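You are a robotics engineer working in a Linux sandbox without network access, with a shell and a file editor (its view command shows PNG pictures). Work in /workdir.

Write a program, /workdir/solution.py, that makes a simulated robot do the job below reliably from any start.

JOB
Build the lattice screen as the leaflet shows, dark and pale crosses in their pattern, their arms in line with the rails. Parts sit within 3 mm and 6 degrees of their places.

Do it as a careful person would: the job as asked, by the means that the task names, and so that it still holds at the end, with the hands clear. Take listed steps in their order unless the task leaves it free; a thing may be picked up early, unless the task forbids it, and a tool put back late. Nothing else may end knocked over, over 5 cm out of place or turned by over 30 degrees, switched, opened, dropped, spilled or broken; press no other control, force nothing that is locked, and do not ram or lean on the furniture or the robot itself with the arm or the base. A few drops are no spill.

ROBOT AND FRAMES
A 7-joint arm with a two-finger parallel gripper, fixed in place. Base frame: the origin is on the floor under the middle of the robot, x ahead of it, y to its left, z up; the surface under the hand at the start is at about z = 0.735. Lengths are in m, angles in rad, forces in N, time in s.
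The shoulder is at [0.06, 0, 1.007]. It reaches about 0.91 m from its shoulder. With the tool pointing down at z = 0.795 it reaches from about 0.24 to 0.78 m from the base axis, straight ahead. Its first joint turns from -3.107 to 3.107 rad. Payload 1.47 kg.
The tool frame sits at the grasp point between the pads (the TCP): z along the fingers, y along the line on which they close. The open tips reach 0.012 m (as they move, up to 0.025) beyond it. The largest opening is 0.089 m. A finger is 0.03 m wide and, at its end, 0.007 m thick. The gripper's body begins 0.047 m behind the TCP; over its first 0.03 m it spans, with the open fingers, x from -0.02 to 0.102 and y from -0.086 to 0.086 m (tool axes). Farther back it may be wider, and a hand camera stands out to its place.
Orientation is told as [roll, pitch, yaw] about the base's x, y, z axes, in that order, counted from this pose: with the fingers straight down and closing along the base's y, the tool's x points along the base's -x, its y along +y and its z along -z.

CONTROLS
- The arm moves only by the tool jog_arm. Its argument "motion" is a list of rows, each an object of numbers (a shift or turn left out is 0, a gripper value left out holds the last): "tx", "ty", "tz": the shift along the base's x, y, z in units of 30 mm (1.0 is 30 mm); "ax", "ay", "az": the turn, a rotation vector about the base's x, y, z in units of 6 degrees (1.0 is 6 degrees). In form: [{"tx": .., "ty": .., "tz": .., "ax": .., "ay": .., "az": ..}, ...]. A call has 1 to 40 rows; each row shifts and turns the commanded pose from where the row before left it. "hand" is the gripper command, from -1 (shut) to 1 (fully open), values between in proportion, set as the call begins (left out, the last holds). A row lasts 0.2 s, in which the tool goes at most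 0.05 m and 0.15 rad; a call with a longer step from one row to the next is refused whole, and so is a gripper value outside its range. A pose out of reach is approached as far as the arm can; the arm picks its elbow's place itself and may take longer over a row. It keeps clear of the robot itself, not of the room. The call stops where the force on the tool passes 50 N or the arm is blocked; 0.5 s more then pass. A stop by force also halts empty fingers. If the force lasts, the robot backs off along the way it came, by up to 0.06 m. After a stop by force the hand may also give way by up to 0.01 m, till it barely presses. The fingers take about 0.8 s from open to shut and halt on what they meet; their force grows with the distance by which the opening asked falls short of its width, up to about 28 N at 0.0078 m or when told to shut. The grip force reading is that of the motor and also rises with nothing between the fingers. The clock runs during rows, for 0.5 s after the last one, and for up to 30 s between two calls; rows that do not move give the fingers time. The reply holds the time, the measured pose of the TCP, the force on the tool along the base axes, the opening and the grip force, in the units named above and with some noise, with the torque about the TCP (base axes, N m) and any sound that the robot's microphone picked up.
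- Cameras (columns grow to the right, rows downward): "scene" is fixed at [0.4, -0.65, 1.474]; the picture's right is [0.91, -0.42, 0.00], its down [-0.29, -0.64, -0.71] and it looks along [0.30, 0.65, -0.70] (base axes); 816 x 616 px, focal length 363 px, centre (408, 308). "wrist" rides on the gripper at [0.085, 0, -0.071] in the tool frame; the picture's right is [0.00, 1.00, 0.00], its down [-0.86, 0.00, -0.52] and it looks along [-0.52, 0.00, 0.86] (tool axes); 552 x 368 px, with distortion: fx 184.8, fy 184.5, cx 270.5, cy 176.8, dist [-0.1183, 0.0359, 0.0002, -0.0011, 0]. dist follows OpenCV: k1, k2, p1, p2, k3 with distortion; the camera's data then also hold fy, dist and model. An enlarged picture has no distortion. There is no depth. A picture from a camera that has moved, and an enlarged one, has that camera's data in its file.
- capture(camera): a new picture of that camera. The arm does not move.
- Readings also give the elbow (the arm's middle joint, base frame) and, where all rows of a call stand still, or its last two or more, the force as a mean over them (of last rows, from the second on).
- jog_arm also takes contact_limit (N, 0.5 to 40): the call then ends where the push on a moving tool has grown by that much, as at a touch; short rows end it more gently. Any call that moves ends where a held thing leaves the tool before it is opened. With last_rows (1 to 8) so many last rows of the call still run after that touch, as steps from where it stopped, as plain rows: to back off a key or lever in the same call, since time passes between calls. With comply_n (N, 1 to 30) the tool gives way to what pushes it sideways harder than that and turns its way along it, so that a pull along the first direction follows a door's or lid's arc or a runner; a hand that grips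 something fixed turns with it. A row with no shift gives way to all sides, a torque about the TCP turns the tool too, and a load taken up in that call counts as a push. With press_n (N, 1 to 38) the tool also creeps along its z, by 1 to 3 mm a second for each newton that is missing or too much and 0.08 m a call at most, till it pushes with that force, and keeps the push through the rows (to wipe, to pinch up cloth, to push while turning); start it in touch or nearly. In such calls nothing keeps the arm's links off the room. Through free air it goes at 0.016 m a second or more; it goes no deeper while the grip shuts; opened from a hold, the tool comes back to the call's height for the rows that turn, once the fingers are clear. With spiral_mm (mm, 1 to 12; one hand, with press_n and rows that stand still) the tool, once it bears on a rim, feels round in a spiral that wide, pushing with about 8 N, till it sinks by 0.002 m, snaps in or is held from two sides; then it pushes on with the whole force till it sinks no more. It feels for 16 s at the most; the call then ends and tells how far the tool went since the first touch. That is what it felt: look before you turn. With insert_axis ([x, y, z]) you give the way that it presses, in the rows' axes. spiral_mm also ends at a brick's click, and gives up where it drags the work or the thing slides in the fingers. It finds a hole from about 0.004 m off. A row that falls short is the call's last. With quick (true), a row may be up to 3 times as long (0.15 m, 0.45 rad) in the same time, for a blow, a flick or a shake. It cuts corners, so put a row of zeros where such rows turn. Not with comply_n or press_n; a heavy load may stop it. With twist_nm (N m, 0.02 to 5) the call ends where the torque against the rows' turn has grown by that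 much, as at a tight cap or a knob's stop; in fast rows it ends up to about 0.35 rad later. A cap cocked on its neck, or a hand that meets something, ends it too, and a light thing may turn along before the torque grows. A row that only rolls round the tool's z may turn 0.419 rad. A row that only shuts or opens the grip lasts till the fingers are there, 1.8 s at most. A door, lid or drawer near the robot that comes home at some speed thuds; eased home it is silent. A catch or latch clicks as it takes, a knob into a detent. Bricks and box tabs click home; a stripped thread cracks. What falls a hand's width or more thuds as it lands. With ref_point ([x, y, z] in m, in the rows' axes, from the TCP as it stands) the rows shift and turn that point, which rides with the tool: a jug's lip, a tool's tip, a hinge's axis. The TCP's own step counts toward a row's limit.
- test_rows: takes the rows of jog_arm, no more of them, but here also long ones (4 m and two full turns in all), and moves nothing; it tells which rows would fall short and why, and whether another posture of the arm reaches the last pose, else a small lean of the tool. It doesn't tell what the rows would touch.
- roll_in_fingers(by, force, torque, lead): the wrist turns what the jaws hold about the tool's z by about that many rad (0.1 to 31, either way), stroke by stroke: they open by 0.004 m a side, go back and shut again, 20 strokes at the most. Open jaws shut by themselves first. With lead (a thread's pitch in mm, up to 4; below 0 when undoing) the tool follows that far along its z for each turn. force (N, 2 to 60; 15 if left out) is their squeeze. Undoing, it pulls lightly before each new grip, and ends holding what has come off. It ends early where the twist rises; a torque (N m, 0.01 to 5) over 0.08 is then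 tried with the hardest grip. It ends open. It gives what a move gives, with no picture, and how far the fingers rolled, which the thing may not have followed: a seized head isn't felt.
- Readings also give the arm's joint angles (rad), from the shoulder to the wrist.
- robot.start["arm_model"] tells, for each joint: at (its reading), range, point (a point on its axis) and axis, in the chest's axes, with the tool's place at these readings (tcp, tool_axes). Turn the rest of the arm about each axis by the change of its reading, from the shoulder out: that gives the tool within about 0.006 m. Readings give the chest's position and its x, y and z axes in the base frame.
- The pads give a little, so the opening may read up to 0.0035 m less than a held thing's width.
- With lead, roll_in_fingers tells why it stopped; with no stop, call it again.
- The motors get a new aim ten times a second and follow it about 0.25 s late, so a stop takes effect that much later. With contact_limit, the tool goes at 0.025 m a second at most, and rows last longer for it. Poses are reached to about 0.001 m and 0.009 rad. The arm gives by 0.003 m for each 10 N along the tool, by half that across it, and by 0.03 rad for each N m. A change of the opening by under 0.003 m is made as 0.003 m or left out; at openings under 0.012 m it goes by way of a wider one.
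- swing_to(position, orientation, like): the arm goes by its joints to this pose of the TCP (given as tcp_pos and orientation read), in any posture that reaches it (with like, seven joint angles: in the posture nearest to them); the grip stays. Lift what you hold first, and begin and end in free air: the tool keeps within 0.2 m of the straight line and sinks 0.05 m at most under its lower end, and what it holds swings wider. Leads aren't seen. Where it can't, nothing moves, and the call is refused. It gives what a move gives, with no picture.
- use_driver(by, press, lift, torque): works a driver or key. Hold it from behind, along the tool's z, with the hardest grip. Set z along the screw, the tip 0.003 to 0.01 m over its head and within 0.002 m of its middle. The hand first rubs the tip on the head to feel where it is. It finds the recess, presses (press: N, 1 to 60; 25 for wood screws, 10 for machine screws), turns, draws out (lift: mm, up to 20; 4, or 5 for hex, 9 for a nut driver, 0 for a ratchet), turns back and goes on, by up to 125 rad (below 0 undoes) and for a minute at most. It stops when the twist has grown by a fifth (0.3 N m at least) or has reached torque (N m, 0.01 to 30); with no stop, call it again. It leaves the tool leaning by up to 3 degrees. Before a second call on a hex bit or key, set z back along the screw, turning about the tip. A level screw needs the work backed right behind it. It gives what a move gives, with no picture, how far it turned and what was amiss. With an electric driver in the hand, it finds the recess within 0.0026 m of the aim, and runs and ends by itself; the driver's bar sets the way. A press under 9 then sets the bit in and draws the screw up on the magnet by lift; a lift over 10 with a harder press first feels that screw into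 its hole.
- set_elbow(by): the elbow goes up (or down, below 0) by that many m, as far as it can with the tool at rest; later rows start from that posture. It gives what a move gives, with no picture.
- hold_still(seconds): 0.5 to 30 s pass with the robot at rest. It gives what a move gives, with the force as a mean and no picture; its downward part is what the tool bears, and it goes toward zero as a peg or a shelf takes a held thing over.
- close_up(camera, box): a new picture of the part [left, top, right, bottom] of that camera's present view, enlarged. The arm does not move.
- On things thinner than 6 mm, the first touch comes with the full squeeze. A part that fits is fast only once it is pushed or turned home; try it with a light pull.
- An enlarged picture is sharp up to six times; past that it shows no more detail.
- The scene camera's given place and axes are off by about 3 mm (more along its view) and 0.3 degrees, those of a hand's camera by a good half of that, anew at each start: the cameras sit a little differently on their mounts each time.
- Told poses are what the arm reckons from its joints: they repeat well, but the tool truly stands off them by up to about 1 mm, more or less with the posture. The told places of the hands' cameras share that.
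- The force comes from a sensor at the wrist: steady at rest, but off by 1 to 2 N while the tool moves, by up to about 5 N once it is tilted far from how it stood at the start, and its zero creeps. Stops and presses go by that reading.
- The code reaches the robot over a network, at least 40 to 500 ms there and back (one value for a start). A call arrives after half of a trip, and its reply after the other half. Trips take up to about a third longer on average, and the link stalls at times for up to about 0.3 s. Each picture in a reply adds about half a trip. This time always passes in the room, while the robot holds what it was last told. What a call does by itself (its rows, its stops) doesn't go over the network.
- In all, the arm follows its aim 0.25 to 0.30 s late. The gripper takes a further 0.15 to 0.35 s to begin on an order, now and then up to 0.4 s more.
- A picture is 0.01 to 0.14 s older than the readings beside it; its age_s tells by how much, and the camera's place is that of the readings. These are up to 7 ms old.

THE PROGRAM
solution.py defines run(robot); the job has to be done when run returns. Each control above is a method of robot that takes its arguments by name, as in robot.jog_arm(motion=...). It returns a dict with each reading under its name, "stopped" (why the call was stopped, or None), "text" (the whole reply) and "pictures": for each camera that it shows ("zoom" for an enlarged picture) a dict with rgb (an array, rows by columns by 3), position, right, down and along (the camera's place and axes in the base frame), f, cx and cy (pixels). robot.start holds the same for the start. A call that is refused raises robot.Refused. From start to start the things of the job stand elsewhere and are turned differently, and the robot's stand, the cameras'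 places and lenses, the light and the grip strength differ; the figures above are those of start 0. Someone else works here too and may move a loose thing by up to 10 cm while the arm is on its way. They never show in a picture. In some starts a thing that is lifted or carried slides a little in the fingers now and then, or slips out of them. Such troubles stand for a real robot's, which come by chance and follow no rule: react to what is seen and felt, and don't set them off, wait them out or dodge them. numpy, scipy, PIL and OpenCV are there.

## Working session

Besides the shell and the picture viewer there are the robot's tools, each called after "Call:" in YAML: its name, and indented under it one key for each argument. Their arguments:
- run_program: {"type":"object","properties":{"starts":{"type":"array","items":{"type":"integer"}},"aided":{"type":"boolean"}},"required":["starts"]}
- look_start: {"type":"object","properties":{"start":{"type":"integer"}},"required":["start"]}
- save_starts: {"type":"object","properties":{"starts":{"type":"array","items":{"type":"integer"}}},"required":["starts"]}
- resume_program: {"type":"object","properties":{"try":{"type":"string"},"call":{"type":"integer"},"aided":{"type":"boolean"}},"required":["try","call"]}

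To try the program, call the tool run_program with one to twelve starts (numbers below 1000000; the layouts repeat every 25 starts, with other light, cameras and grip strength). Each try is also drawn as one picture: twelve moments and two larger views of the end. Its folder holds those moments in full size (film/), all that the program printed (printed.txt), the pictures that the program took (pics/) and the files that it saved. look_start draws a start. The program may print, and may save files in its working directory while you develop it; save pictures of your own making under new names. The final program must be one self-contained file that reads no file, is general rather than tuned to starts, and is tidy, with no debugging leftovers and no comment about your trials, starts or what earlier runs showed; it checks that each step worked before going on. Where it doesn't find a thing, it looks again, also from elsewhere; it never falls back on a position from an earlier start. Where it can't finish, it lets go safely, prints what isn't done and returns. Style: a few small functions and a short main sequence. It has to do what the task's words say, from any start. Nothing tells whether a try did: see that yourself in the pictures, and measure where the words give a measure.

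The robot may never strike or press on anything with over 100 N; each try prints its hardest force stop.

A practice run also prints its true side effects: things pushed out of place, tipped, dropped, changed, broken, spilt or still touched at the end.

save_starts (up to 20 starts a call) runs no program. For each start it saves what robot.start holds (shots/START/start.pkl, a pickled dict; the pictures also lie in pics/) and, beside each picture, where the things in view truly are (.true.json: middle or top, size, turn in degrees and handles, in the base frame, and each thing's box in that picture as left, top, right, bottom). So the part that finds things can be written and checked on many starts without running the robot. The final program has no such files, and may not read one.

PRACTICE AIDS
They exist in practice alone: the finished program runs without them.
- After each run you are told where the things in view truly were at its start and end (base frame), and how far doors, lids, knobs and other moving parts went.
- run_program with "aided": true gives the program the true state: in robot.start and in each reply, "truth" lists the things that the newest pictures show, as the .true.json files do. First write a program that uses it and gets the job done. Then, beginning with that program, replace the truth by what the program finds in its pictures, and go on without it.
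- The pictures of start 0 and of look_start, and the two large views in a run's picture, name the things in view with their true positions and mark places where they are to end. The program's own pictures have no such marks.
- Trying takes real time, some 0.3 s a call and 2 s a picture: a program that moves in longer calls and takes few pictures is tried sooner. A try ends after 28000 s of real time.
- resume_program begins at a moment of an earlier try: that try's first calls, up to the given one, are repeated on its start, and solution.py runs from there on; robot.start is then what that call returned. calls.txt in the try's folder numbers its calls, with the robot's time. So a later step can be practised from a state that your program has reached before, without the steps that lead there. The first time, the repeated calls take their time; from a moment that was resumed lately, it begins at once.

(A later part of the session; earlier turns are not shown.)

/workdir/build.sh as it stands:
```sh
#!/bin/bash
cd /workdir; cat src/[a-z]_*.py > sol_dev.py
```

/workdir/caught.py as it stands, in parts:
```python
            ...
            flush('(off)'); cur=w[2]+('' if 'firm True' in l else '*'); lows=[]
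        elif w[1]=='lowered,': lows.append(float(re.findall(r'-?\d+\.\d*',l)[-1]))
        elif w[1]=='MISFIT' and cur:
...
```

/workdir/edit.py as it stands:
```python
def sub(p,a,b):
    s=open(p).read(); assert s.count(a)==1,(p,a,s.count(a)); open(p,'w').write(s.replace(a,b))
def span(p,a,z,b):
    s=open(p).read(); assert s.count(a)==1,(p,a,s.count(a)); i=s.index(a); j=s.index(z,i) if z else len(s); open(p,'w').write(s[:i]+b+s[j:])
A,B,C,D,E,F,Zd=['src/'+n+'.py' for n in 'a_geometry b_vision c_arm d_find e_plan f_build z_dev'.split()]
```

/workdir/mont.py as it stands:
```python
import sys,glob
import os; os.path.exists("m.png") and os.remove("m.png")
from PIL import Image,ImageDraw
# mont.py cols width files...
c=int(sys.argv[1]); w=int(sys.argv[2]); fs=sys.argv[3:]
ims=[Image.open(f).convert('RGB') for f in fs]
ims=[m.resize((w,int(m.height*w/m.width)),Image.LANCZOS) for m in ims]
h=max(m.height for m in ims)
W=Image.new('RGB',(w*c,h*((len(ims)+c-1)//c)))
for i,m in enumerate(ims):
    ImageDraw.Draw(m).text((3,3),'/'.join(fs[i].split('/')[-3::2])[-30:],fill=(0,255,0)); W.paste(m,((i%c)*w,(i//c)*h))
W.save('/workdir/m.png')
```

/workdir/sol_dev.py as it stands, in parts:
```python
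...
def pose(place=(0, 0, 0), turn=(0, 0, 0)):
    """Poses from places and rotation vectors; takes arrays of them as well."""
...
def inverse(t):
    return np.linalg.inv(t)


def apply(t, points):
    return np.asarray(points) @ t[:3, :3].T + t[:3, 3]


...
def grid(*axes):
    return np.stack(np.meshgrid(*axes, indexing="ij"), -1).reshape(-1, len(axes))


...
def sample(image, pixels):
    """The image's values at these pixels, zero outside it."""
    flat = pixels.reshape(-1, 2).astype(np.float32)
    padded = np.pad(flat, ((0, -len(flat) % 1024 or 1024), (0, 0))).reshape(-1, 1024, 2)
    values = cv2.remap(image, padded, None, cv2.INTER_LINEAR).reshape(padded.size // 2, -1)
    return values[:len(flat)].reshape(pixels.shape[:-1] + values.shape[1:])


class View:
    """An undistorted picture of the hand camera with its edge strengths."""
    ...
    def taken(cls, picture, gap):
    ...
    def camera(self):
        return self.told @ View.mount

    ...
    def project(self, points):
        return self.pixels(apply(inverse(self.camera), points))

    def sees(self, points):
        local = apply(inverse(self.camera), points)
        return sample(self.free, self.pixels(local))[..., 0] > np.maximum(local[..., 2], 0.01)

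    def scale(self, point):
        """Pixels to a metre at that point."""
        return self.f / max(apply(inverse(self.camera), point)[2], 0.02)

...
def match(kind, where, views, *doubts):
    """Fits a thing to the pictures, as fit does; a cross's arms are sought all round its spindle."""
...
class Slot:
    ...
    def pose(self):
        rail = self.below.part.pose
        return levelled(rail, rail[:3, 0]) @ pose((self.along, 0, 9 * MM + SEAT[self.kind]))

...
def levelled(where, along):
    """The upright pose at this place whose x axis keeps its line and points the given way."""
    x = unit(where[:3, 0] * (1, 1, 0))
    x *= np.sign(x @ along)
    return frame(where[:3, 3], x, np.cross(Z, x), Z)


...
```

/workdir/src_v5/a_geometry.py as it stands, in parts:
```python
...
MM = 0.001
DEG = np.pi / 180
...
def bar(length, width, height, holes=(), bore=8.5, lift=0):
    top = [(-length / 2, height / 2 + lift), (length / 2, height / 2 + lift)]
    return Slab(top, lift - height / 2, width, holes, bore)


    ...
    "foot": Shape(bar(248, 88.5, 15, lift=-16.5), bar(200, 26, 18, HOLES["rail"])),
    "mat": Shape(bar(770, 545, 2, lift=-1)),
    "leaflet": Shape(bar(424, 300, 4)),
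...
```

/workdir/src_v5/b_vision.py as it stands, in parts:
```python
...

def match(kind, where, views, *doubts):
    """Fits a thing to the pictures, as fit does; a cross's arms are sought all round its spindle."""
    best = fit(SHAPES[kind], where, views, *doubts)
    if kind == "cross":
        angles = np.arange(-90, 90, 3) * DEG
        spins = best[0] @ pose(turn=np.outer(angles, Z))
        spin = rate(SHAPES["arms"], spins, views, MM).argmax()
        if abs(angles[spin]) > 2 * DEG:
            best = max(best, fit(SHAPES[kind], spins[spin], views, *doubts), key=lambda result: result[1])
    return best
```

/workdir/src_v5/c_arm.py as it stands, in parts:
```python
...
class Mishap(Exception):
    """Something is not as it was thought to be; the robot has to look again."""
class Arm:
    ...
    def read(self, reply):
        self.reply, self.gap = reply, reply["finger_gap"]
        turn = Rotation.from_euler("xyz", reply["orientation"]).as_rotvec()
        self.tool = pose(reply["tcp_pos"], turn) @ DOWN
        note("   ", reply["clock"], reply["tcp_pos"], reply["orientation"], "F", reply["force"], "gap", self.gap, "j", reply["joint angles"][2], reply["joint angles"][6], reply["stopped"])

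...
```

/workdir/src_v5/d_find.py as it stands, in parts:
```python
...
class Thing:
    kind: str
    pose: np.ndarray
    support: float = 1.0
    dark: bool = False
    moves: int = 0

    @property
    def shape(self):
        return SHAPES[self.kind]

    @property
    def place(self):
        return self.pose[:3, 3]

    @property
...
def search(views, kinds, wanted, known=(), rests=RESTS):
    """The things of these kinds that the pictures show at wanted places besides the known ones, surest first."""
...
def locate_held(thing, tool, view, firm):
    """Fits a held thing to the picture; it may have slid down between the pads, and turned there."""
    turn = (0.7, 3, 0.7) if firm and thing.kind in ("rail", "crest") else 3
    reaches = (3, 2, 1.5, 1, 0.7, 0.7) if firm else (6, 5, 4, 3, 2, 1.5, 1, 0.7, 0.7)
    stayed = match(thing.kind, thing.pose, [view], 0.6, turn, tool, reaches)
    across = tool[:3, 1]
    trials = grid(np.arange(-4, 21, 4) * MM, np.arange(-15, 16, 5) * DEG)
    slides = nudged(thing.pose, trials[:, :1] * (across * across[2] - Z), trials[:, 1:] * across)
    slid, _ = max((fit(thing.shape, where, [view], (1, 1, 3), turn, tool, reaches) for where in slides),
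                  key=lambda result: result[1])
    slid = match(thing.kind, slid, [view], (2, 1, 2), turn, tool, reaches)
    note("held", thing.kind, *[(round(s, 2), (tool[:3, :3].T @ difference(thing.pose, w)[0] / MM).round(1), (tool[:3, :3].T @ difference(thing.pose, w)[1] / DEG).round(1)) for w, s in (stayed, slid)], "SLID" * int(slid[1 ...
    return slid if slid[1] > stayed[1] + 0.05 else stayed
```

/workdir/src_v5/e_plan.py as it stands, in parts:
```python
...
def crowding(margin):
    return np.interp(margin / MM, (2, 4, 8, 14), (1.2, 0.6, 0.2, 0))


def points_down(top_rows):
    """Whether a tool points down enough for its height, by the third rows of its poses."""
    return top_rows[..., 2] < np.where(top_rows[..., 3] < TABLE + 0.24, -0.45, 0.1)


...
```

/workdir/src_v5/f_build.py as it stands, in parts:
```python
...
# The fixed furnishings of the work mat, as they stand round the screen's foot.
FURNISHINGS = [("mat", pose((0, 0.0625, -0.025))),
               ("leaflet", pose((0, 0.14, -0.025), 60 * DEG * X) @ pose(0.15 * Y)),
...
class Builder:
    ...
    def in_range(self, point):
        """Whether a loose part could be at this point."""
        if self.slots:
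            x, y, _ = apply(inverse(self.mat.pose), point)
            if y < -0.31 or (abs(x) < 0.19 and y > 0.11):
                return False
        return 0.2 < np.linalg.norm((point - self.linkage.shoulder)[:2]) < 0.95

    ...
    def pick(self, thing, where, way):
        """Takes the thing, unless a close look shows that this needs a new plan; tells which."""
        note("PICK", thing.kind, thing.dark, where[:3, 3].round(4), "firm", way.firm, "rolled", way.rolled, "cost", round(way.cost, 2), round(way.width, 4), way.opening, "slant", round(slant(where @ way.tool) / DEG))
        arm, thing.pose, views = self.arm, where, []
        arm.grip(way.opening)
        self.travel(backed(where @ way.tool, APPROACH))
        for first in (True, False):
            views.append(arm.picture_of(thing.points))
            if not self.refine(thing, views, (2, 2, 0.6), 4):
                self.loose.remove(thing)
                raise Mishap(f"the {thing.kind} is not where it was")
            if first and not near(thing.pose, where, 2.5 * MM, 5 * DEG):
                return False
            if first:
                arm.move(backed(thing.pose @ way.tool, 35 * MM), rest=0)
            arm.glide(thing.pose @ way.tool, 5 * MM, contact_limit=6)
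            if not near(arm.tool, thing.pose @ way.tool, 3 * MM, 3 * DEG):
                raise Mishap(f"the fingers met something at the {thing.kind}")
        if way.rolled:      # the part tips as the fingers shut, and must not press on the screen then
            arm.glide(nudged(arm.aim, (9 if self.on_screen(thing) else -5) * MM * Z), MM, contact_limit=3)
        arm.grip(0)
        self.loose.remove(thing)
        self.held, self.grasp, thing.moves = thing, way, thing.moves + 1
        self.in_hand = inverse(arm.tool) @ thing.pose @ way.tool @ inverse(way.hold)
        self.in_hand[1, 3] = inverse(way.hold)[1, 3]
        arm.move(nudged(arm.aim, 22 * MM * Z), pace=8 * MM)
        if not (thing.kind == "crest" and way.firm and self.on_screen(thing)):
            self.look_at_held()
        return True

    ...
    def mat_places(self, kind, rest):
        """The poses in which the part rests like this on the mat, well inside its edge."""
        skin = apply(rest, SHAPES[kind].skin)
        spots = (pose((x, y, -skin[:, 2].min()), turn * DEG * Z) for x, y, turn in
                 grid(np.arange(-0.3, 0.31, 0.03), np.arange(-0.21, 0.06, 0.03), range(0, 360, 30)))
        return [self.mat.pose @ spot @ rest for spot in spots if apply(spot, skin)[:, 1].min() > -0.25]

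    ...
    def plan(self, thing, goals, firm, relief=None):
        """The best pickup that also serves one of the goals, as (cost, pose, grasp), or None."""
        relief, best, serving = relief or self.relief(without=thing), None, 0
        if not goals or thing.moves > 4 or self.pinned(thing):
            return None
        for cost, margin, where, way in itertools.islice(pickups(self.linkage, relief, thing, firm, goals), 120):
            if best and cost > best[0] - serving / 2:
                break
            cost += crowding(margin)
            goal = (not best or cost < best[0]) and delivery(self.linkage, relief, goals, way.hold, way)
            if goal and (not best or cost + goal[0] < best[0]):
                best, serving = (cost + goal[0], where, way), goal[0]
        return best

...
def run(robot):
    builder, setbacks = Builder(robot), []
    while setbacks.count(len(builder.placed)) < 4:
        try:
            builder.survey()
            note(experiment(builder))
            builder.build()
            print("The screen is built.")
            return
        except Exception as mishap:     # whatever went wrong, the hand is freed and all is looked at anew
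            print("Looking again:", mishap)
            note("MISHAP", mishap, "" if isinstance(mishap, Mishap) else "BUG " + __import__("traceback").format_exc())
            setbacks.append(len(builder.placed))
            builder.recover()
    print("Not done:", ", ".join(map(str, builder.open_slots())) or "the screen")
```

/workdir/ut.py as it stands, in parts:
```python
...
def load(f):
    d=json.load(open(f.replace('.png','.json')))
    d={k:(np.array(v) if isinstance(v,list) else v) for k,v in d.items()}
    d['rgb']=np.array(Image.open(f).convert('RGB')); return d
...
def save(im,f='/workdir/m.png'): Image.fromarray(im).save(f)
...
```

```bash
cd /workdir; sed -n '1172,1181p;1262,1270p;1346,1375p' runs/019_start58/log.txt | cut -c1-190; ls runs/019_start108/fit21*; grep -n "PICK finial" -A12 runs/015_start33/log.txt | sed -n '28,45p' | cut -c1-190
```

```text
361 PICK finial False [0.6912 0.3124 0.7447] firm False rolled False cost 1.63 0.044 0.056 slant 3
361     1605.5 [0.242, 0.5678, 1.0687] [0.005, 0.0, 2.62] F [0.7, 0.1, 0.7] gap 0.0564 j -0.159 1.744 None
362     1611.2 [0.3836, 0.4723, 1.0504] [0.03, 0.004, -2.969] F [0.6, 0.4, 0.6] gap 0.0564 j -0.131 0.78 None
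362     1615.0 [0.698, 0.3217, 0.8164] [0.047, -0.021, -2.529] F [0.7, 0.1, 0.5] gap 0.0564 j -0.136 -0.155 None
362     1615.9 [0.6978, 0.3218, 0.8163] [0.049, -0.023, -2.529] F [0.8, 0.1, 0.5] gap 0.0564 j -0.136 -0.155 None
363 refine finial 0.8 [-0.4 -0.4  0.1] [-1.1 -0.3 -0.7] fit196
363     1617.5 [0.6971, 0.321, 0.7963] [0.068, -0.026, -2.539] F [1.0, 0.1, 0.5] gap 0.0564 j -0.147 -0.138 None
363     1619.8 [0.6979, 0.3191, 0.7679] [0.064, -0.026, -2.539] F [0.0, -0.2, 1.7] gap 0.0568 j -0.141 -0.14 stopped in row 8: the force on the tool changed by as much as was asked; the comm
363 MISHAP the fingers met something at the finial 
363     1621.5 [0.6976, 0.321, 0.7972] [0.068, -0.026, -2.539] F [1.1, 0.6, 0.4] gap 0.0564 j -0.141 -0.136 None
383     1736.5 [0.3427, 0.2637, 0.9046] [0.023, 0.014, -2.805] F [0.6, 0.0, 0.4] gap 0.0564 j 0.005 0.449 None
383 swung [-0.3  0.4  0.1  1.3 -1.8 -2.5]
383     1740.3 [0.6975, 0.3217, 0.8161] [0.056, -0.026, -2.534] F [0.7, 0.0, 0.5] gap 0.0564 j -0.045 -0.12 None
383     1741.3 [0.6975, 0.3218, 0.8164] [0.056, -0.025, -2.534] F [0.5, 0.2, 0.2] gap 0.0564 j -0.045 -0.12 None
383 refine finial 0.8 [-0.2 -0.3  0.1] [-0.8 -0.2 -0.5] fit204
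383     1742.8 [0.697, 0.3206, 0.7973] [0.07, -0.026, -2.543] F [0.7, 0.0, 0.9] gap 0.0564 j -0.052 -0.105 None
383     1745.0 [0.6975, 0.3184, 0.7676] [0.068, -0.026, -2.543] F [0.2, -0.6, 1.7] gap 0.0564 j -0.051 -0.106 stopped in row 8: the force on the tool changed by as much as was asked; the com
383 MISHAP the fingers met something at the finial 
383     1746.9 [0.6971, 0.3204, 0.7975] [0.07, -0.026, -2.543] F [0.8, 0.2, 0.6] gap 0.0564 j -0.051 -0.105 None
401 PICK finial False [0.6912 0.3123 0.7447] firm False rolled False cost 2.02 0.044 0.056 slant 4
401     1853.5 [0.0045, 0.5269, 1.0201] [0.0, 0.0, -3.039] F [0.7, 0.1, 0.5] gap 0.0564 j 0.052 1.58 None
405     1862.0 [0.344, 0.2631, 0.9072] [0.023, 0.012, -2.803] F [1.0, 0.6, 0.7] gap 0.0564 j -0.438 0.536 None
405 swivel [ 0.45 -0.02 -0.44 -0.   -0.12  0.01  0.09] [ 0.76 -0.2   0.    2.44 -0.04  0.9   0.45] 0.002 True
405     1863.4 [0.3427, 0.263, 0.9068] [0.024, 0.012, -2.801] F [1.0, 0.4, 0.5] gap 0.0564 j 0.003 0.445 None
405 swung [-0.3 -0.3 -0.4  1.1  0.6  1.5]
405     1867.3 [0.6996, 0.3236, 0.8176] [0.058, -0.028, -2.539] F [0.7, 0.2, 0.0] gap 0.0564 j -0.044 -0.115 None
405     1868.2 [0.7002, 0.3236, 0.8191] [0.057, -0.026, -2.54] F [1.0, 0.4, 0.9] gap 0.0564 j -0.044 -0.115 None
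406 refine finial 0.77 [-0.5 -0.3  0.1] [-0.7  0.  -0.4] fit212
406     1869.9 [0.7001, 0.323, 0.7993] [0.07, -0.031, -2.54] F [1.0, 0.4, 0.8] gap 0.0564 j -0.049 -0.11 None
406     1872.5 [0.6998, 0.3204, 0.7677] [0.068, -0.031, -2.54] F [0.8, 0.3, 0.9] gap 0.0564 j -0.047 -0.108 stopped in row 9: the force on the tool changed by as much as was asked; the comma
406 refine finial 0.76 [ 0.1 -0.   0.2] [-0.7  0.4 -0.1] fit213
406     1874.1 [0.701, 0.3207, 0.7676] [0.072, -0.037, -2.54] F [0.9, 0.0, 1.6] gap 0.0564 j -0.051 -0.11 stopped in row 2: the force on the tool changed by as much as was asked; the command
406     1876.2 [0.7013, 0.3207, 0.7677] [0.072, -0.037, -2.538] F [0.8, 0.4, 0.8] gap 0.044 j -0.051 -0.112 None
406     1877.8 [0.701, 0.3211, 0.7897] [0.072, -0.037, -2.538] F [1.0, 0.5, 0.4] gap 0.044 j -0.063 -0.115 None
408 held finial ((0.73), ([-0. ,  0.2,  0.4]), ([ 0.1,  0.2, -0.3])) ((0.76), ([-0.3,  0.2,  0.7]), ([-0.3,  4.6, -0.8])) 
408 fit214
408     1883.3 [0.6065, 0.3929, 0.8034] [-0.002, -0.016, -2.874] F [0.9, 0.0, 0.8] gap 0.044 j -0.072 0.321 None
408     1884.2 [0.6067, 0.3927, 0.8034] [-0.002, -0.017, -2.874] F [0.8, 0.4, 0.7] gap 0.044 j -0.07 0.319 None
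409 held finial ((0.71), ([0. , 0.1, 0.2]), ([0.4, 0.1, 0.3])) ((0.73), ([-0.6,  0.1,  0.8]), ([-0. ,  4.9, -0. ])) 
409 fit215
409     1887.0 [0.6069, 0.3934, 0.7908] [0.005, -0.021, -2.874] F [0.8, 0.2, 0.9] gap 0.044 j -0.072 0.323 None
409     1890.4 [0.6074, 0.3936, 0.777] [0.005, -0.021, -2.874] F [0.9, 0.1, 1.1] gap 0.044 j -0.07 0.323 stopped in row 13: the force on the tool changed by as much as was asked; the command
409 lowered, high by [ 1.1  0.4 -0.5]
409     1891.7 [0.6073, 0.3936, 0.777] [0.005, -0.021, -2.874] F [1.0, 0.3, 0.9] gap 0.056 j -0.07 0.323 None
409     1893.6 [0.6076, 0.3942, 0.8223] [0.005, -0.021, -2.874] F [0.8, 0.5, 0.8] gap 0.056 j -0.07 0.326 None
409 refine finial 0.79 [ 0.9  0.8 -0.1] [ 0.1  0.2 -0.1] fit216
413 CARRY finial [0.594 0.39  0.754] 358 True
413 PICK finial False [0.5945 0.39   0.7539] firm False rolled False cost 3.15 0.02 0.034 slant 45
413     1899.0 [0.6075, 0.3943, 0.822] [0.005, -0.021, -2.874] F [0.9, 0.5, 0.8] gap 0.0336 j -0.07 0.326 None
runs/019_start108/fit211.jpg
--
930:195 PICK finial False [0.6896 0.3119 0.7452] firm False rolled False cost 4.65 0.02 0.034 slant 4
931-195     1162.0 [0.2398, 0.5676, 1.0685] [-0.002, -0.012, -0.773] F [1.1, 0.7, 1.5] gap 0.0345 j 0.082 -1.082 None
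932-197     1167.0 [0.4429, 0.4355, 1.0126] [-0.03, -0.04, -0.901] F [0.8, 0.3, 1.8] gap 0.0345 j -0.023 -1.377 None
933-197     1170.5 [0.6998, 0.3018, 0.8225] [-0.052, -0.047, -0.958] F [0.7, 0.3, 1.9] gap 0.0345 j -0.103 -1.738 None
934-197     1171.4 [0.6999, 0.3017, 0.8227] [-0.052, -0.047, -0.958] F [0.6, 0.3, 1.6] gap 0.0345 j -0.103 -1.738 None
935-197 refine finial 0.74 [ 0.5 -0.3  0. ] [-1.2 -0.4 -0.4] fit162
936-197     1172.6 [0.7001, 0.302, 0.8039] [-0.059, -0.071, -0.967] F [1.1, 0.9, 2.2] gap 0.0345 j -0.113 -1.719 None
937-197     1175.1 [0.6989, 0.2983, 0.7677] [-0.061, -0.072, -0.967] F [1.0, 0.6, 1.5] gap 0.0345 j -0.108 -1.717 None
938-197 refine finial 0.77 [ 0.1 -0.1 -0.4] [ 0.3 -0.4  0. ] fit163
939-197     1176.5 [0.6986, 0.298, 0.7674] [-0.053, -0.075, -0.967] F [0.9, 0.1, 1.8] gap 0.0345 j -0.11 -1.717 None
940-197     1178.0 [0.6986, 0.298, 0.7674] [-0.053, -0.075, -0.967] F [0.9, 0.1, 1.8] gap 0.02 j -0.11 -1.717 None
941-197     1179.5 [0.6992, 0.2982, 0.7895] [-0.053, -0.075, -0.967] F [1.0, 0.6, 1.7] gap 0.02 j -0.106 -1.717 None
942-198 held finial ((0.84), ([ 0.3,  0.2, -0.4]), ([0.1, 0.1, 1.5])) ((0.84), ([ 0.4,  0.2, -0.6]), ([0.2, 0.2, 1.5])) 
--
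955:203 PICK finial False [0.5272 0.3225 0.7542] firm False rolled False cost 2.65 0.02 0.034 slant 56
956-203     1199.0 [0.5439, 0.3129, 0.8201] [-0.051, 0.003, -0.752] F [1.1, 0.7, 2.0] gap 0.0345 j -0.04 -1.822 None
957-203     1202.2 [0.5598, 0.2934, 0.8798] [-0.196, 0.511, -0.892] F [1.8, 0.1, 2.3] gap 0.0345 j 0.079 -2.007 None
```

View /workdir/runs/019_start108/fit211.jpg

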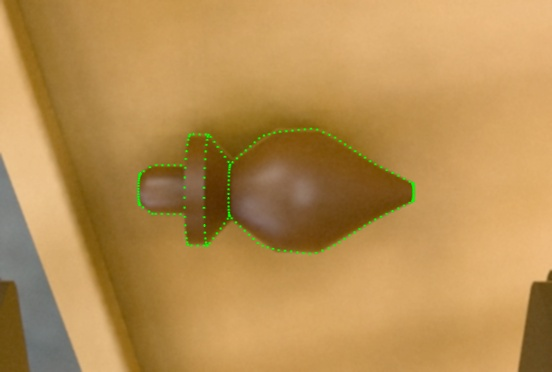

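```bash
cd /workdir; python - <<'EOF'
import json,glob
seen={}
for p in sorted(glob.glob('shots/*/pics/*.true.json')):
    d=json.load(open(p)); d=d if isinstance(d,list) else d.get('things',d)
    for t in d:
        seen.setdefault(t['name'],[]).append((p.split('/')[1],t))
for n,l in seen.items():
    print(n,len(l),{k:v for k,v in l[0][1].items() if k not in('name','box')},l[0][0])
EOF
```

```text
dark turned cross 384 {'centre': [0.152, 0.474, 0.762], 'size': [0.048, 0.02, 0.068], 'yaw': -49.0, 'tilt': 86, 'foot_top_z': [0.741, 0.783]} 0
pale turned cross 384 {'centre': [0.564, 0.031, 0.778], 'size': [0.048, 0.02, 0.068], 'yaw': 135.0, 'tilt': 0, 'foot_top_z': [0.744, 0.812]} 0
lattice rail 192 {'centre': [0.213, 0.595, 0.753], 'size': [0.2, 0.026, 0.018], 'yaw': -45.0, 'tilt': 0, 'foot_top_z': [0.744, 0.762]} 0
arched crest 64 {'centre': [0.484, 0.453, 0.768], 'size': [0.1, 0.014, 0.048], 'yaw': -20.0, 'tilt': 0, 'foot_top_z': [0.744, 0.792]} 0
```

```bash
cd /workdir; ls runs/019_start77/pics | head -4; cat runs/019_start77/pics/$(ls runs/019_start77/pics | grep json | sed -n 3p) | cut -c1-500; cat > t_board.py <<'EOF'
import sys,glob,json,re
from sol_dev import *
from PIL import Image
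d=sys.argv[1]
l=[x for x in open(d+'/log.txt') if re.match(r'\d+ foot ',x)][0]; n=[float(x) for x in re.findall(r'-?\d+\.\d*',l)]
F=np.array(n[:16]).reshape(4,4); F=levelled(F,np.array([1,-1,0.])); m=np.array(n[16:22])/1000; View.mount=pose(m[:3],m[3:])
print(F[:3,3], np.degrees(np.arctan2(F[1,0],F[0,0])))
views=[]
for j in sorted(glob.glob(d+'/pics/*zoom*.json'))[:40]:
    p=json.load(open(j)); p['rgb']=np.array(Image.open(j[:-5]+'.png').convert('RGB')); views.append(View.taken(p,0.089))
tiles=[]
for (u,v) in [(-.385,-.15),(-.385,0.1),(-.385,0.2),(.385,-.15),(.385,.1),(.385,.2),(-.2,-.21),(.2,-.21)]:
    g=grid(np.arange(100,-100,-1),np.arange(-100,100))[:,::-1]*0.0003
    P=apply(F,np.c_[g+(u,v),np.full(len(g),-0.025)])
    v_=max(views,key=lambda w:w.sees(P[::97]).mean()**4*w.scale(P[20100]))
    im=sample(v_.rgb,v_.project(P)).reshape(200,200,3).copy()
    for k in range(-3,4):
        c=int(100+k*5/0.3); col=(255,0,0) if k==0 else (0,255,0)
        if v==-.21: im[c,90:110]=col
        else: im[90:110,c]=col
    e=apply(inverse(F),v_.camera[:3,3]); cv2.putText(im,'%.2f %.2f|%.2f %.2f'%(u,v,e[0],e[1]),(2,12),0,0.4,(255,255,255))
    tiles.append(im)
Image.fromarray(np.vstack([np.hstack(tiles[:4]),np.hstack(tiles[4:])])).resize((1200,600)).save('m.png')
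EOF
python t_board.py runs/019_start77
```

```text
000_scene.json
000_scene.png
000_wrist.json
000_wrist.png
{"position": [-0.1163, 0.5079, 1.0914], "right": [-0.1746, 0.9846, -0.0048], "down": [0.8408, 0.1516, 0.5198], "along": [0.5125, 0.0867, -0.8542], "f": 338.0, "cx": 507.9, "cy": 306.2, "age_s": 0.029}
[0.366  0.3727 0.7699] -44.96758830524598
```

View /workdir/m.png

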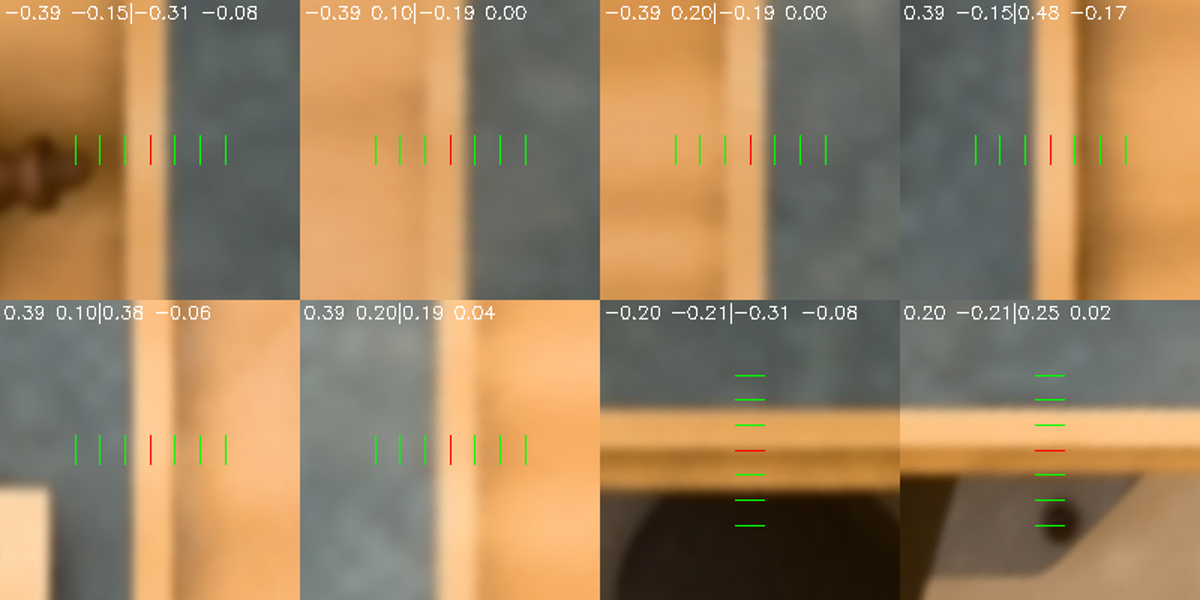

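```bash
cd /workdir; sed -n '622,640p' runs/019_start58/log.txt | cut -c1-170; grep -nE "found" runs/019_start58/log.txt | tail -n +19 | cut -c1-100;  echo; sed -n '962,984p' runs/019_start58/log.txt | cut -c1-190; echo; sed -n '674,700p' runs/019_start108/log.txt | cut -c1-190
```

```text
199     845.6 [0.5052, 0.2049, 0.8266] [-0.241, -0.768, -2.995] F [-0.1, 0.2, 1.9] gap 0.028 j -0.18 0.082 None
199     846.5 [0.5051, 0.2051, 0.8264] [-0.241, -0.768, -2.995] F [0.0, 0.0, 1.8] gap 0.028 j -0.18 0.082 None
199 refine cross 0.76 [ 0.1 -0.3 -0.2] [ 2.9 -0.   0.8] fit106
199     848.1 [0.4911, 0.2049, 0.8117] [-0.314, -0.758, -2.93] F [0.0, -0.5, 2.1] gap 0.028 j -0.195 0.005 None
199     850.5 [0.466, 0.2112, 0.7877] [-0.312, -0.759, -2.929] F [-0.2, 0.1, 1.7] gap 0.028 j -0.188 -0.012 None
199 refine cross 0.73 [-0.2 -0.  -0.1] [ 0.1  0.  -0. ] fit107
199     852.1 [0.4662, 0.2112, 0.7877] [-0.312, -0.759, -2.929] F [0.0, 0.0, 1.9] gap 0.028 j -0.188 -0.012 None
199     853.5 [0.4662, 0.2112, 0.7878] [-0.312, -0.759, -2.929] F [-0.3, 0.0, 1.8] gap 0.0156 j -0.188 -0.012 None
199     855.0 [0.466, 0.2113, 0.8096] [-0.312, -0.759, -2.929] F [-0.2, 0.1, 1.8] gap 0.0152 j -0.188 0.003 None
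202 held cross ((0.84), ([-0.3, -0.3,  0.1]), ([ 1.9,  0.3, -2.4])) ((0.84), ([-0.4, -0.3,  0.2]), ([ 1.9,  0.4, -2.4])) 
202 fit108
202     860.3 [0.4653, 0.2121, 0.8596] [-0.237, -0.743, -2.988] F [0.0, 0.1, 1.6] gap 0.0 j -0.199 0.086 stopped in row 4: the held thing left the tool; the commanded pos
202 MISHAP the arm was stopped: stopped in row 4: the held thing left the tool; the commanded pose is now the measured one 
202     862.6 [0.4651, 0.2121, 0.8695] [-0.236, -0.745, -2.988] F [0.2, 0.0, 1.5] gap 0.0 j -0.197 0.094 None
202     864.3 [0.4855, 0.208, 0.8908] [-0.236, -0.745, -2.988] F [0.0, -0.1, 1.5] gap 0.0 j -0.195 0.108 None
202     865.4 [0.4858, 0.2078, 0.9107] [-0.236, -0.745, -2.988] F [-0.3, -0.2, 1.6] gap 0.0 j -0.194 0.124 None
203     868.9 [0.3955, 0.3342, 0.9623] [0.117, -0.372, 2.473] F [-0.3, 0.2, 1.1] gap 0.0 j -0.201 1.143 None
203     872.3 [0.3127, 0.4508, 1.0105] [0.005, -0.351, 1.841] F [0.0, -0.6, 0.8] gap 0.0 j -0.042 2.089 None
203     873.2 [0.3129, 0.4506, 1.0105] [0.005, -0.351, 1.841] F [-0.1, -0.5, 0.7] gap 0.0 j -0.042 2.087 None
712:231 found 9 cross False [0.5023 0.2648 0.7551] 0.49 90 195
1055:337 found 9 rail False [0.1268 0.6835 0.7535] 0.87 1 0

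308     1327.7 [0.1265, 0.6838, 0.792] [-0.037, 0.019, 2.887] F [0.7, -0.2, 0.1] gap 0.028 j -0.105 1.705 None
308     1330.9 [0.1267, 0.6847, 0.779] [-0.037, 0.019, 2.887] F [1.3, -0.5, 0.9] gap 0.028 j -0.103 1.703 stopped in row 12: the force on the tool changed by as much as was asked; the comman
308 lowered, high by [0.5 0.9 0.4]
308     1332.2 [0.1267, 0.6847, 0.779] [-0.037, 0.019, 2.887] F [0.9, 0.0, 0.5] gap 0.0396 j -0.103 1.703 None
308     1334.1 [0.1255, 0.6823, 0.824] [-0.037, 0.019, 2.887] F [1.0, -0.1, 0.7] gap 0.0396 j -0.105 1.705 None
308 refine rail 0.95 [ 0.4 -1.7  0.3] [ 0.7 -0.3  0.4] fit162
309  rail [0.127 0.684 0.753] 2 True
309 PICK rail False [0.1271 0.6841 0.7532] firm True rolled False cost 0.33 0.026 0.038 slant 1
309     1336.2 [0.1256, 0.6823, 0.8238] [-0.037, 0.019, 2.887] F [0.8, 0.1, 0.5] gap 0.0396 j -0.105 1.705 None
309     1337.6 [0.1263, 0.6825, 0.8306] [-0.016, -0.002, 2.885] F [0.9, -0.1, 0.4] gap 0.0396 j -0.093 1.695 None
309     1338.5 [0.1264, 0.6825, 0.8302] [-0.014, -0.002, 2.885] F [0.8, 0.2, 0.3] gap 0.0396 j -0.093 1.695 None
309 refine rail 0.95 [ 0.1  0.2 -0. ] [-0.3  0.  -0. ] fit163
309     1340.0 [0.1269, 0.683, 0.81] [-0.012, -0.002, 2.885] F [1.0, 0.0, 0.7] gap 0.0396 j -0.089 1.693 None
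309     1342.6 [0.1272, 0.6834, 0.7744] [-0.012, -0.002, 2.885] F [0.9, -0.1, 0.5] gap 0.0396 j -0.086 1.691 None
310 refine rail 0.91 [ 0.1 -0.3  0. ] [-0.8  0.3 -0. ] fit164
310     1344.1 [0.1272, 0.6837, 0.7744] [0.005, -0.004, 2.885] F [0.9, 0.1, 0.3] gap 0.0396 j -0.082 1.689 None
310     1345.6 [0.1273, 0.6837, 0.7747] [0.005, -0.004, 2.885] F [0.8, 0.2, 0.7] gap 0.026 j -0.082 1.689 None
310     1347.0 [0.127, 0.6832, 0.7966] [0.005, -0.004, 2.885] F [0.7, 0.0, 0.6] gap 0.0 j -0.084 1.691 stopped in row 4: the held thing left the tool; the commanded pose is now the measured 
310 MISHAP the arm did not reach its aim: stopped in row 4: the held thing left the tool; the commanded pose is now the measured one 
310     1349.3 [0.1271, 0.6834, 0.8068] [0.005, -0.004, 2.885] F [0.7, -0.1, 0.0] gap 0.0 j -0.084 1.693 None
310     1351.0 [0.1272, 0.6835, 0.8368] [0.005, -0.004, 2.885] F [0.9, 0.1, 0.1] gap 0.0 j -0.084 1.695 None
310     1352.4 [0.1275, 0.6833, 0.8566] [0.005, -0.004, 2.885] F [1.0, 0.0, 0.5] gap 0.0 j -0.084 1.696 None
310     1355.8 [0.1417, 0.6629, 1.0282] [-0.038, -0.19, 2.327] F [0.7, -0.1, 1.2] gap 0.0 j -0.127 2.162 None

213     1089.7 [0.4622, 0.227, 0.8323] [-0.002, 0.0, -1.543] F [-0.8, 1.2, -1.4] gap 0.0339 j -0.103 -1.107 None
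213     1092.3 [0.4617, 0.2271, 0.7976] [-0.002, 0.0, -1.543] F [-0.8, 0.3, -1.2] gap 0.0339 j -0.093 -1.115 None
214 refine cross 0.67 [-0.1  0.  -0.1] [ 0.1 -0.   0. ] fit114
214     1094.7 [0.4618, 0.2272, 0.7978] [-0.002, 0.0, -1.543] F [-0.7, 0.3, -1.1] gap 0.0339 j -0.094 -1.115 None
214     1096.4 [0.4618, 0.2272, 0.7978] [-0.002, 0.0, -1.543] F [-0.8, 0.2, -1.0] gap 0.0204 j -0.094 -1.115 None
214     1098.2 [0.4617, 0.2274, 0.8195] [-0.002, 0.0, -1.543] F [-1.0, 0.6, -1.3] gap 0.0204 j -0.094 -1.107 None
215 held cross ((0.67), ([-0.3,  0. ,  0.2]), ([-0.1,  0.2,  0. ])) ((0.67), ([-0.4,  0. ,  0.3]), ([-0.1,  0.3,  0. ])) 
215 fit115
216     1104.4 [0.4464, 0.3632, 0.9894] [0.001, -0.002, -1.114] F [-1.0, 0.7, -0.9] gap 0.0204 j 0.058 -1.265 None
216     1107.0 [0.3137, 0.4963, 0.9856] [-0.004, -0.009, -0.784] F [-0.9, 0.4, -1.1] gap 0.0199 j 0.143 -1.225 None
216     1108.2 [0.3138, 0.4964, 0.9857] [-0.004, -0.009, -0.784] F [-0.9, 0.4, -1.2] gap 0.0199 j 0.143 -1.223 None
218 held cross ((0.37), ([-0.4,  0.1, -0.7]), ([ 0.3,  0.4, 42.3])) ((0.37), ([-0.1,  0.2, -1. ]), ([ 0.2,  0.1, 42.2])) 
218 fit116
218 MISHAP the cross lies badly in the fingers 
218     1113.7 [0.3148, 0.4963, 0.9958] [-0.004, -0.009, -0.784] F [-1.1, 0.6, -1.2] gap 0.0199 j 0.143 -1.227 None
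219     1118.5 [0.4616, 0.4535, 0.8236] [0.0, -0.014, -0.829] F [-0.8, 0.6, -0.8] gap 0.0199 j 0.051 -1.429 None
219     1119.7 [0.4617, 0.4535, 0.8238] [0.0, -0.014, -0.829] F [-0.8, 0.7, -1.0] gap 0.0199 j 0.051 -1.429 None
221 held cross ((0.41), ([ 0.2, -0.2, -0. ]), ([ -0.9,  -0.6, -86.5])) ((0.4), ([ 0.5, -0.2, -0.3]), ([-0.1, -0.2,  2.1])) 
221 fit117
221     1124.2 [0.4616, 0.4535, 0.8238] [0.0, -0.014, -0.77] F [-0.9, 0.3, -1.0] gap 0.0199 j 0.063 -1.484 None
221     1125.4 [0.4617, 0.4536, 0.8238] [0.0, -0.014, -0.77] F [-0.9, 0.3, -1.0] gap 0.0199 j 0.063 -1.484 None
223 held cross ((0.54), ([ 0. , -0. , -0.1]), ([ 0.4,  0.2, 55.3])) ((0.54), ([ 0.1, -0.1, -0.2]), ([ 0.4,  0.2, 55.3])) 
223 fit118
224     1130.0 [0.4623, 0.454, 0.8238] [-0.003, -0.011, -0.846] F [-0.8, 0.4, -1.1] gap 0.0199 j 0.051 -1.415 None
224     1131.3 [0.4622, 0.454, 0.8238] [-0.003, -0.011, -0.846] F [-0.8, 0.4, -0.9] gap 0.0199 j 0.051 -1.415 None
226 held cross ((0.52), ([-0.3,  0.1, -0.3]), ([ 0. , -0.1, -0.1])) ((0.52), ([-0.2,  0.1, -0.3]), ([ 0. , -0.1, -0.1])) 
226 fit119
```

```bash
cd /workdir; d=runs/019_start108; python mont.py 3 1500 $d/fit115.jpg $d/fit116.jpg $d/fit117.jpg $d/fit118.jpg $d/fit119.jpg $d/fit120.jpg; sed -n '701,712p' $d/log.txt | cut -c1-190; sed -n '112,126p' runs/019_start76/log.txt | grep -c . ; grep -n -B9 MISHAP runs/019_start76/log.txt | cut -c1-170; grep found runs/019_start76/log.txt | tail -n +19
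```

```text
226     1135.6 [0.4622, 0.4527, 0.8107] [-0.003, -0.01, -0.855] F [-0.7, 0.4, -1.0] gap 0.0199 j 0.051 -1.407 None
226     1138.8 [0.462, 0.4529, 0.7969] [-0.003, -0.01, -0.855] F [-0.8, 1.0, -0.6] gap 0.0196 j 0.052 -1.403 stopped in row 12: the force on the tool changed by as much as was asked; the com
226 lowered, high by [ 0.9 -0.4  0.2]
226     1140.4 [0.462, 0.4528, 0.7968] [-0.003, -0.01, -0.855] F [-0.7, 0.7, -1.1] gap 0.0344 j 0.052 -1.403 None
226     1142.7 [0.4619, 0.4534, 0.8417] [-0.003, -0.01, -0.855] F [-0.9, 0.6, -1.2] gap 0.0344 j 0.063 -1.405 None
226 refine cross 0.64 [ 0.4 -0.7  0.2] [ 0.   0.1 -1.4] fit120
226     1145.7 [0.4617, 0.4539, 0.872] [-0.003, -0.01, -0.855] F [-0.9, 0.5, -1.2] gap 0.0344 j 0.07 -1.405 None
226     1147.3 [0.4621, 0.4539, 0.892] [-0.003, -0.01, -0.855] F [-0.7, 0.1, -1.1] gap 0.0344 j 0.073 -1.405 None
226     1151.0 [0.4208, 0.453, 0.9607] [-0.05, 0.082, -1.862] F [-0.9, 0.6, -1.1] gap 0.0344 j -0.003 -0.449 None
226     1154.5 [0.3653, 0.4521, 0.9859] [-0.22, -0.072, 3.084] F [-0.3, 0.0, -0.8] gap 0.0344 j -0.066 0.866 None
226     1157.9 [0.315, 0.4506, 1.0092] [-0.004, -0.349, 1.841] F [-0.6, -0.1, -0.9] gap 0.0344 j -0.042 2.091 None
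226     1159.2 [0.3151, 0.4506, 1.0091] [-0.004, -0.349, 1.843] F [-0.5, -0.1, -1.0] gap 0.0344 j -0.042 2.089 None
15
238-123     368.8 [0.6583, 0.2907, 0.8099] [-0.016, 0.007, 2.356] F [-0.2, 0.2, 0.1] gap 0.0381 j -0.145 1.171 None
239-123     371.4 [0.6589, 0.2907, 0.7749] [-0.016, 0.007, 2.356] F [-0.6, -0.1, 0.1] gap 0.0381 j -0.14 1.169 None
240-124 refine rail 0.92 [-0.1 -0.1 -0.2] [-0.4  0.7  0. ] fit031
241-124     373.2 [0.659, 0.2908, 0.7751] [-0.011, 0.0, 2.356] F [-0.3, -0.3, -0.1] gap 0.0381 j -0.138 1.168 None
242-124     374.8 [0.6591, 0.2908, 0.7753] [-0.003, 0.007, 2.356] F [-1.0, -0.5, 0.7] gap 0.026 j -0.141 1.173 None
243-124     376.4 [0.6596, 0.2911, 0.7966] [-0.003, 0.007, 2.356] F [-0.5, -0.2, -1.2] gap 0.026 j -0.145 1.175 None
244-124 held rail ((0.9), ([-0.3,  0.1, -0. ]), ([ 0. , -0.2,  0. ])) ((0.9), ([-0.3,  0.1, -0. ]), ([-0. , -0.1,  0. ])) 
245-124 fit032
246-125     379.5 [0.6469, 0.3037, 0.8834] [-0.003, 0.001, 2.358] F [-0.6, -0.1, -0.9] gap 0.0 j -0.15 1.208 stopped in row 4: the held thing left the tool; the commanded
247:125 MISHAP the arm was stopped: stopped in row 4: the held thing left the tool; the commanded pose is now the measured one 
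152 found 9 rail False [0.6481 0.2909 0.7535] 0.84 1 0
```

View /workdir/m.png

```text
read_image /workdir/m.png failed: ret.returncode=1, ret.stderr=b'convert: the picture is 4500x2020 pixels; each side may be at most 4096\n'
```

```bash
cd /workdir; d=runs/019_start108; python mont.py 3 500 $d/fit115.jpg $d/fit116.jpg $d/fit117.jpg $d/fit118.jpg $d/fit119.jpg $d/fit120.jpg
```

```text
(no output)
```

View /workdir/m.png

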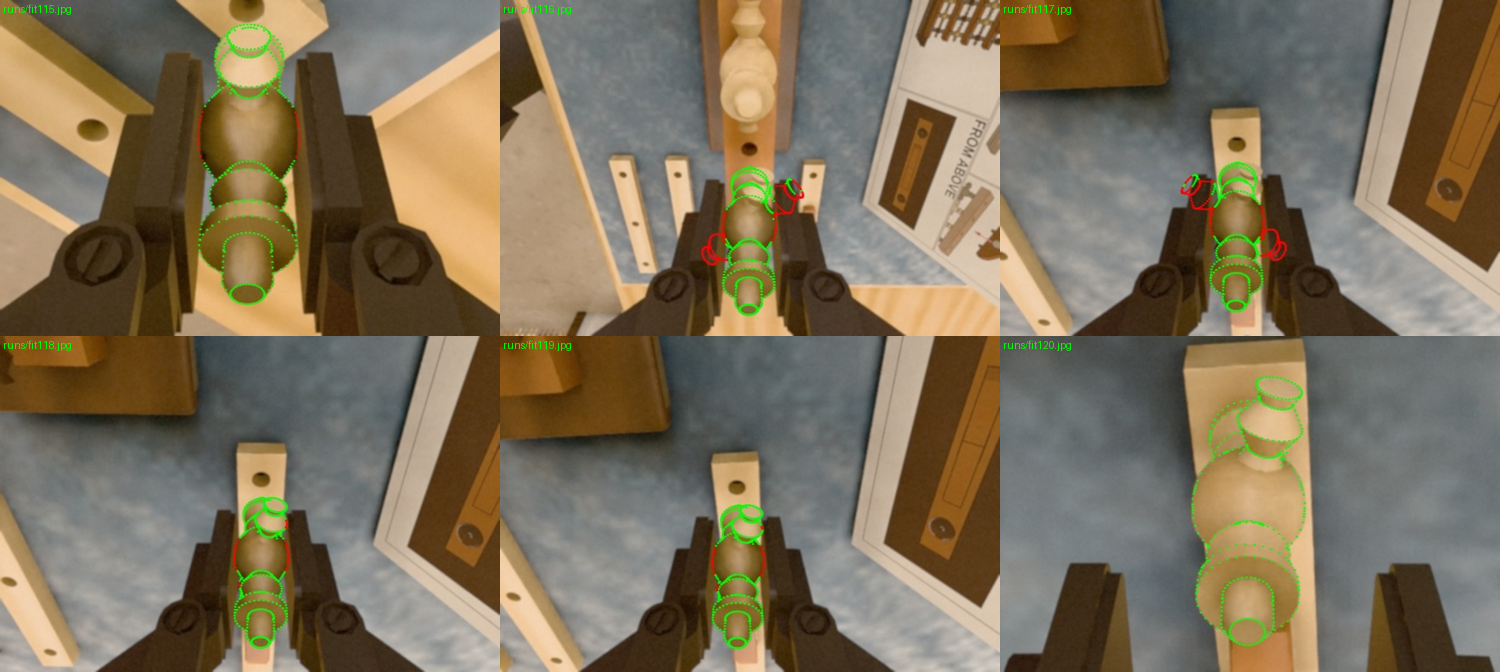

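```bash
cd /workdir; cat > /tmp/e1.py <<'EOF'
from edit import *
sub(A,'bar(770, 545, 2, lift=-1)','bar(780, 560, 2, lift=-1)')
sub(F,'pose((0, 0.0625, -0.025))','pose((0, 0.07, -0.025))')
sub(F,'if y < -0.31 or (abs(x) < 0.19 and y > 0.11):','if y < -0.32 or (abs(x) < 0.19 and y > 0.1):')
sub(F,'np.arange(-0.21, 0.06, 0.03)','np.arange(-0.2175, 0.05, 0.03)')
sub(F,'[:, 1].min() > -0.25]','[:, 1].min() > -0.257]')
sub(B,'''def match(kind, where, views, *doubts):
    """Fits a thing to the pictures, as fit does; a cross's arms are sought all round its spindle."""''','''def match(kind, where, views, *doubts, play=90):
    """Fits a thing to the pictures, as fit does; a cross's arms are sought up to play degrees round its spindle."""''')
sub(B,'angles = np.arange(-90, 90, 3) * DEG','angles = np.arange(-play, play, 3) * DEG')
sub(D,'''    stayed = match(thing.kind, thing.pose, [view], 0.6, turn, tool, reaches)
''','''    play = 18 if firm else 90
    stayed = match(thing.kind, thing.pose, [view], 0.6, turn, tool, reaches, play=play)
''')
sub(D,'(2, 1, 2), turn, tool, reaches)','(2, 1, 2), turn, tool, reaches, play=play)')
sub(D,'''    moves: int = 0
''','''    moves: int = 0
    balks: tuple = ()       # the tool poses at which the fingers met something on their way to it
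''')
sub(F,'''                raise Mishap(f"the fingers met something at the {thing.kind}")''','''                thing.balks += (arm.tool,)
                raise Mishap(f"the fingers met something at the {thing.kind}")''')
sub(F,'''            cost += crowding(margin)
''','''            cost += crowding(margin) + 2 * sum(same_grip(tool, where @ way.tool) for tool in thing.balks)
''')
sub(E,'''def points_down(top_rows):''','''def same_grip(one, other):
    """Whether two tool poses put the fingers in much the same places."""
    return np.linalg.norm((one - other)[:3, 3]) < 20 * MM and abs(one[:3, 1] @ other[:3, 1]) > 0.95


def points_down(top_rows):''')
sub(F,'setbacks.count(len(builder.placed)) < 4','setbacks.count(len(builder.placed)) < 6')
EOF
python /tmp/e1.py; ./build.sh; (OMP_NUM_THREADS=1 python sim.py 0,1,2,3,4,5 > a.txt 2>&1 &) ; OMP_NUM_THREADS=1 timeout 570 python sim.py 8,6,7,9,10,11 > b.txt 2>&1; sleep 20; cat a.txt b.txt
```

```text
0 69s open 0  | fin0/8>P0/14 cre0/14>P0/14 rai3/8>S0/8 rai1/8>S0/8 cro15/14>S15/14 cro*35/2>P60/22 rai3/8>S0/8 cre0/14>S0/4 fin0/14>S0/8 fin0/14>S0/8
1 66s open 0  | rai2/8>S0/8 rai*2/8>P0/8 rai0/2>S0/8 cro15/4>S15/8 cro1/14>S0/14 rai*17/8>P0/8 rai0/8>S0/8 cre*31/8>P0/14 cre0/14>S0/4 fin4/14>S0/8 fin30/8>S30/8
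2 71s open 0  | cre0/8>P0/14 cro*23/4>P60/14 rai1/8>S0/8 rai6/8>S0/8 cro1/14>S0/22 cro*1/8>P0/8 cro*45/4>P45/22 cro*45/4>P45/22 rai1/8>S0/8 cre0/14>S0/4 fin1/14>S0/8 fin15/4>S15/8
3 69s open 0  | fin1/8>P0/14 cro0/22>P0/22 cre0/8>P0/8 rai0/8>S0/8 rai15/4>S15/8 cro15/14>S15/14 cro15/22>S15/14 cro*26/4>P45/22 rai*9/14>P0/8 rai0/8>S0/8 cre0/8>S0/8 fin0/14>S0/8 fin0/14>S0/8
4 65s open 0  | fin0/14>P0/14 fin0/14>P0/14 cre1/4>P0/8 rai1/8>S0/8 rai0/8>S0/8 cro0/4>S0/22 cro1/14>S0/14 rai*15/8>P15/8 rai0/8>S0/8 cre0/8>S0/8 fin0/14>S0/8 fin0/14>S0/8
5 85s open 0  | fin0/4>P0/14 rai1/8>S0/8 rai1/8>S0/8 cro*0/4>P0/14 cro*45/4>P45/22 cro*60/4>P30/14 cro*15/8>P15/8 cro*45/4>P45/22 rai1/8>S0/8 cre0/8>S0/4 fin0/14>S0/8 fin1/8>S0/8
8 120s open 0  | cre0/14>P0/4 fin3/8>P0/14 cro1/14>S0/14 rai3/8>S0/8 cro1/14>S0/14 rai*10/8>P0/4 rai0/8>S0/8 cro15/8>S15/14 cro1/14>S0/14 cro*46/4>P30/22 cro*46/2>P45/22 rai*14/8>P0/8 rai0/8>S0/8 cre0/8>S0/8 fin0/14>S0/8 fin*3/8>P1/8 fin*60/4>P30/8 fin0/14>S0/8
6 80s open 0  | cro*23/2>P0/4 cro0/4>S0/14 rai1/8>S0/8 cro0/4>S0/14 rai*0/8>P0/8 rai0/8>S0/8 cro*60/4>P30/22 rai*15/8>P0/8 rai0/8>S0/8 cre15/4>S15/4 fin1/8>S0/8 fin30/14>S30/4
7 63s open 0  | fin1/14>P0/14 cro*11/2>P60/22 cro1/14>S0/14 rai1/8>S0/8 cro1/22>S0/22 rai1/8>S0/8 rai*15/8>P15/8 rai0/8>S0/8 cre15/14>S15/4 fin0/14>S0/8 fin2/14>S0/8
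9 85s open 0  | cro0/22>P0/22 cre0/4>P0/14 cro1/22>S0/14 rai10/4>S15/8 cro1/14>S0/14 rai*16/8>P0/8 rai0/8>S0/8 rai*9/8>P0/4 rai0/8>S0/8 cre0/14>S0/4 fin1/14>S0/8 fin6/14>S0/8
10 59s open 0  | fin8/8>P0/14 rai2/8>S0/8 cro0/4>S0/14 rai1/8>S0/8 rai2/4>S0/8 cre0/8>S0/8 fin0/14>S0/8 fin*45/4>P45/4 fin0/14>S0/8
11 74s open 0  | fin0/4>P0/14 cro2/14>S0/22 cro1/22>S0/14 cro1/14>S0/14 cro1/8>S0/14 rai1/4>S0/8 cro1/22>S0/14 cro1/14>S0/14 rai0/4>S0/8 cro2/22>S0/22 cro1/22>S0/14 rai*1/8>P0/8 rai0/8>S0/8 cre0/14>S0/4 fin0/14>S0/8 fin14/14>S15/8
```

```bash
cd /workdir; cat > moved.py <<'EOF'
import sys,glob,re,json,numpy as np
for d in sorted(sum((glob.glob(f'runs/{r}_start*') for r in sys.argv[1:]),[])):
    s=int(d.split('start')[1]); 
    try: tr=json.load(open(f'shots/{s%25}/pics/000_scene.true.json')); L=open(d+'/log.txt').read().split('\n')
    except Exception: continue
    tr=tr if isinstance(tr,list) else tr['things']; C=np.array([t['centre'] for t in tr]); out=[]
    for l in L:
        if ' PICK ' in l: break
        if ' found ' in l and 'finial' not in l:
            p=np.array([float(x) for x in re.search(r'\[(.*?)\]',l).group(1).split()]); e=np.linalg.norm(C-p,axis=1).min()
            if e>0.005: out.append((l.split()[3],p.round(3).tolist(),round(e,3),l.split()[-3]))
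    nw=[l for l in L if 'not where it was' in l]
    if out or nw: print(d,out,nw)
EOF
python moved.py 011 012 013 014 015 016 017 019 | cut -c1-300
```

```text
runs/011_start0 [] ['76 MISHAP the rail is not where it was']
runs/013_start10 [] ['337 MISHAP the rail is not where it was', '357 MISHAP the rail is not where it was', '377 MISHAP the rail is not where it was']
runs/016_start53 [('cross', [0.881, -0.146, 0.764], np.float64(0.493), '0.29')] []
runs/019_start106 [('crest', [0.407, 0.25, 0.75], np.float64(0.062), '0.47')] []
```

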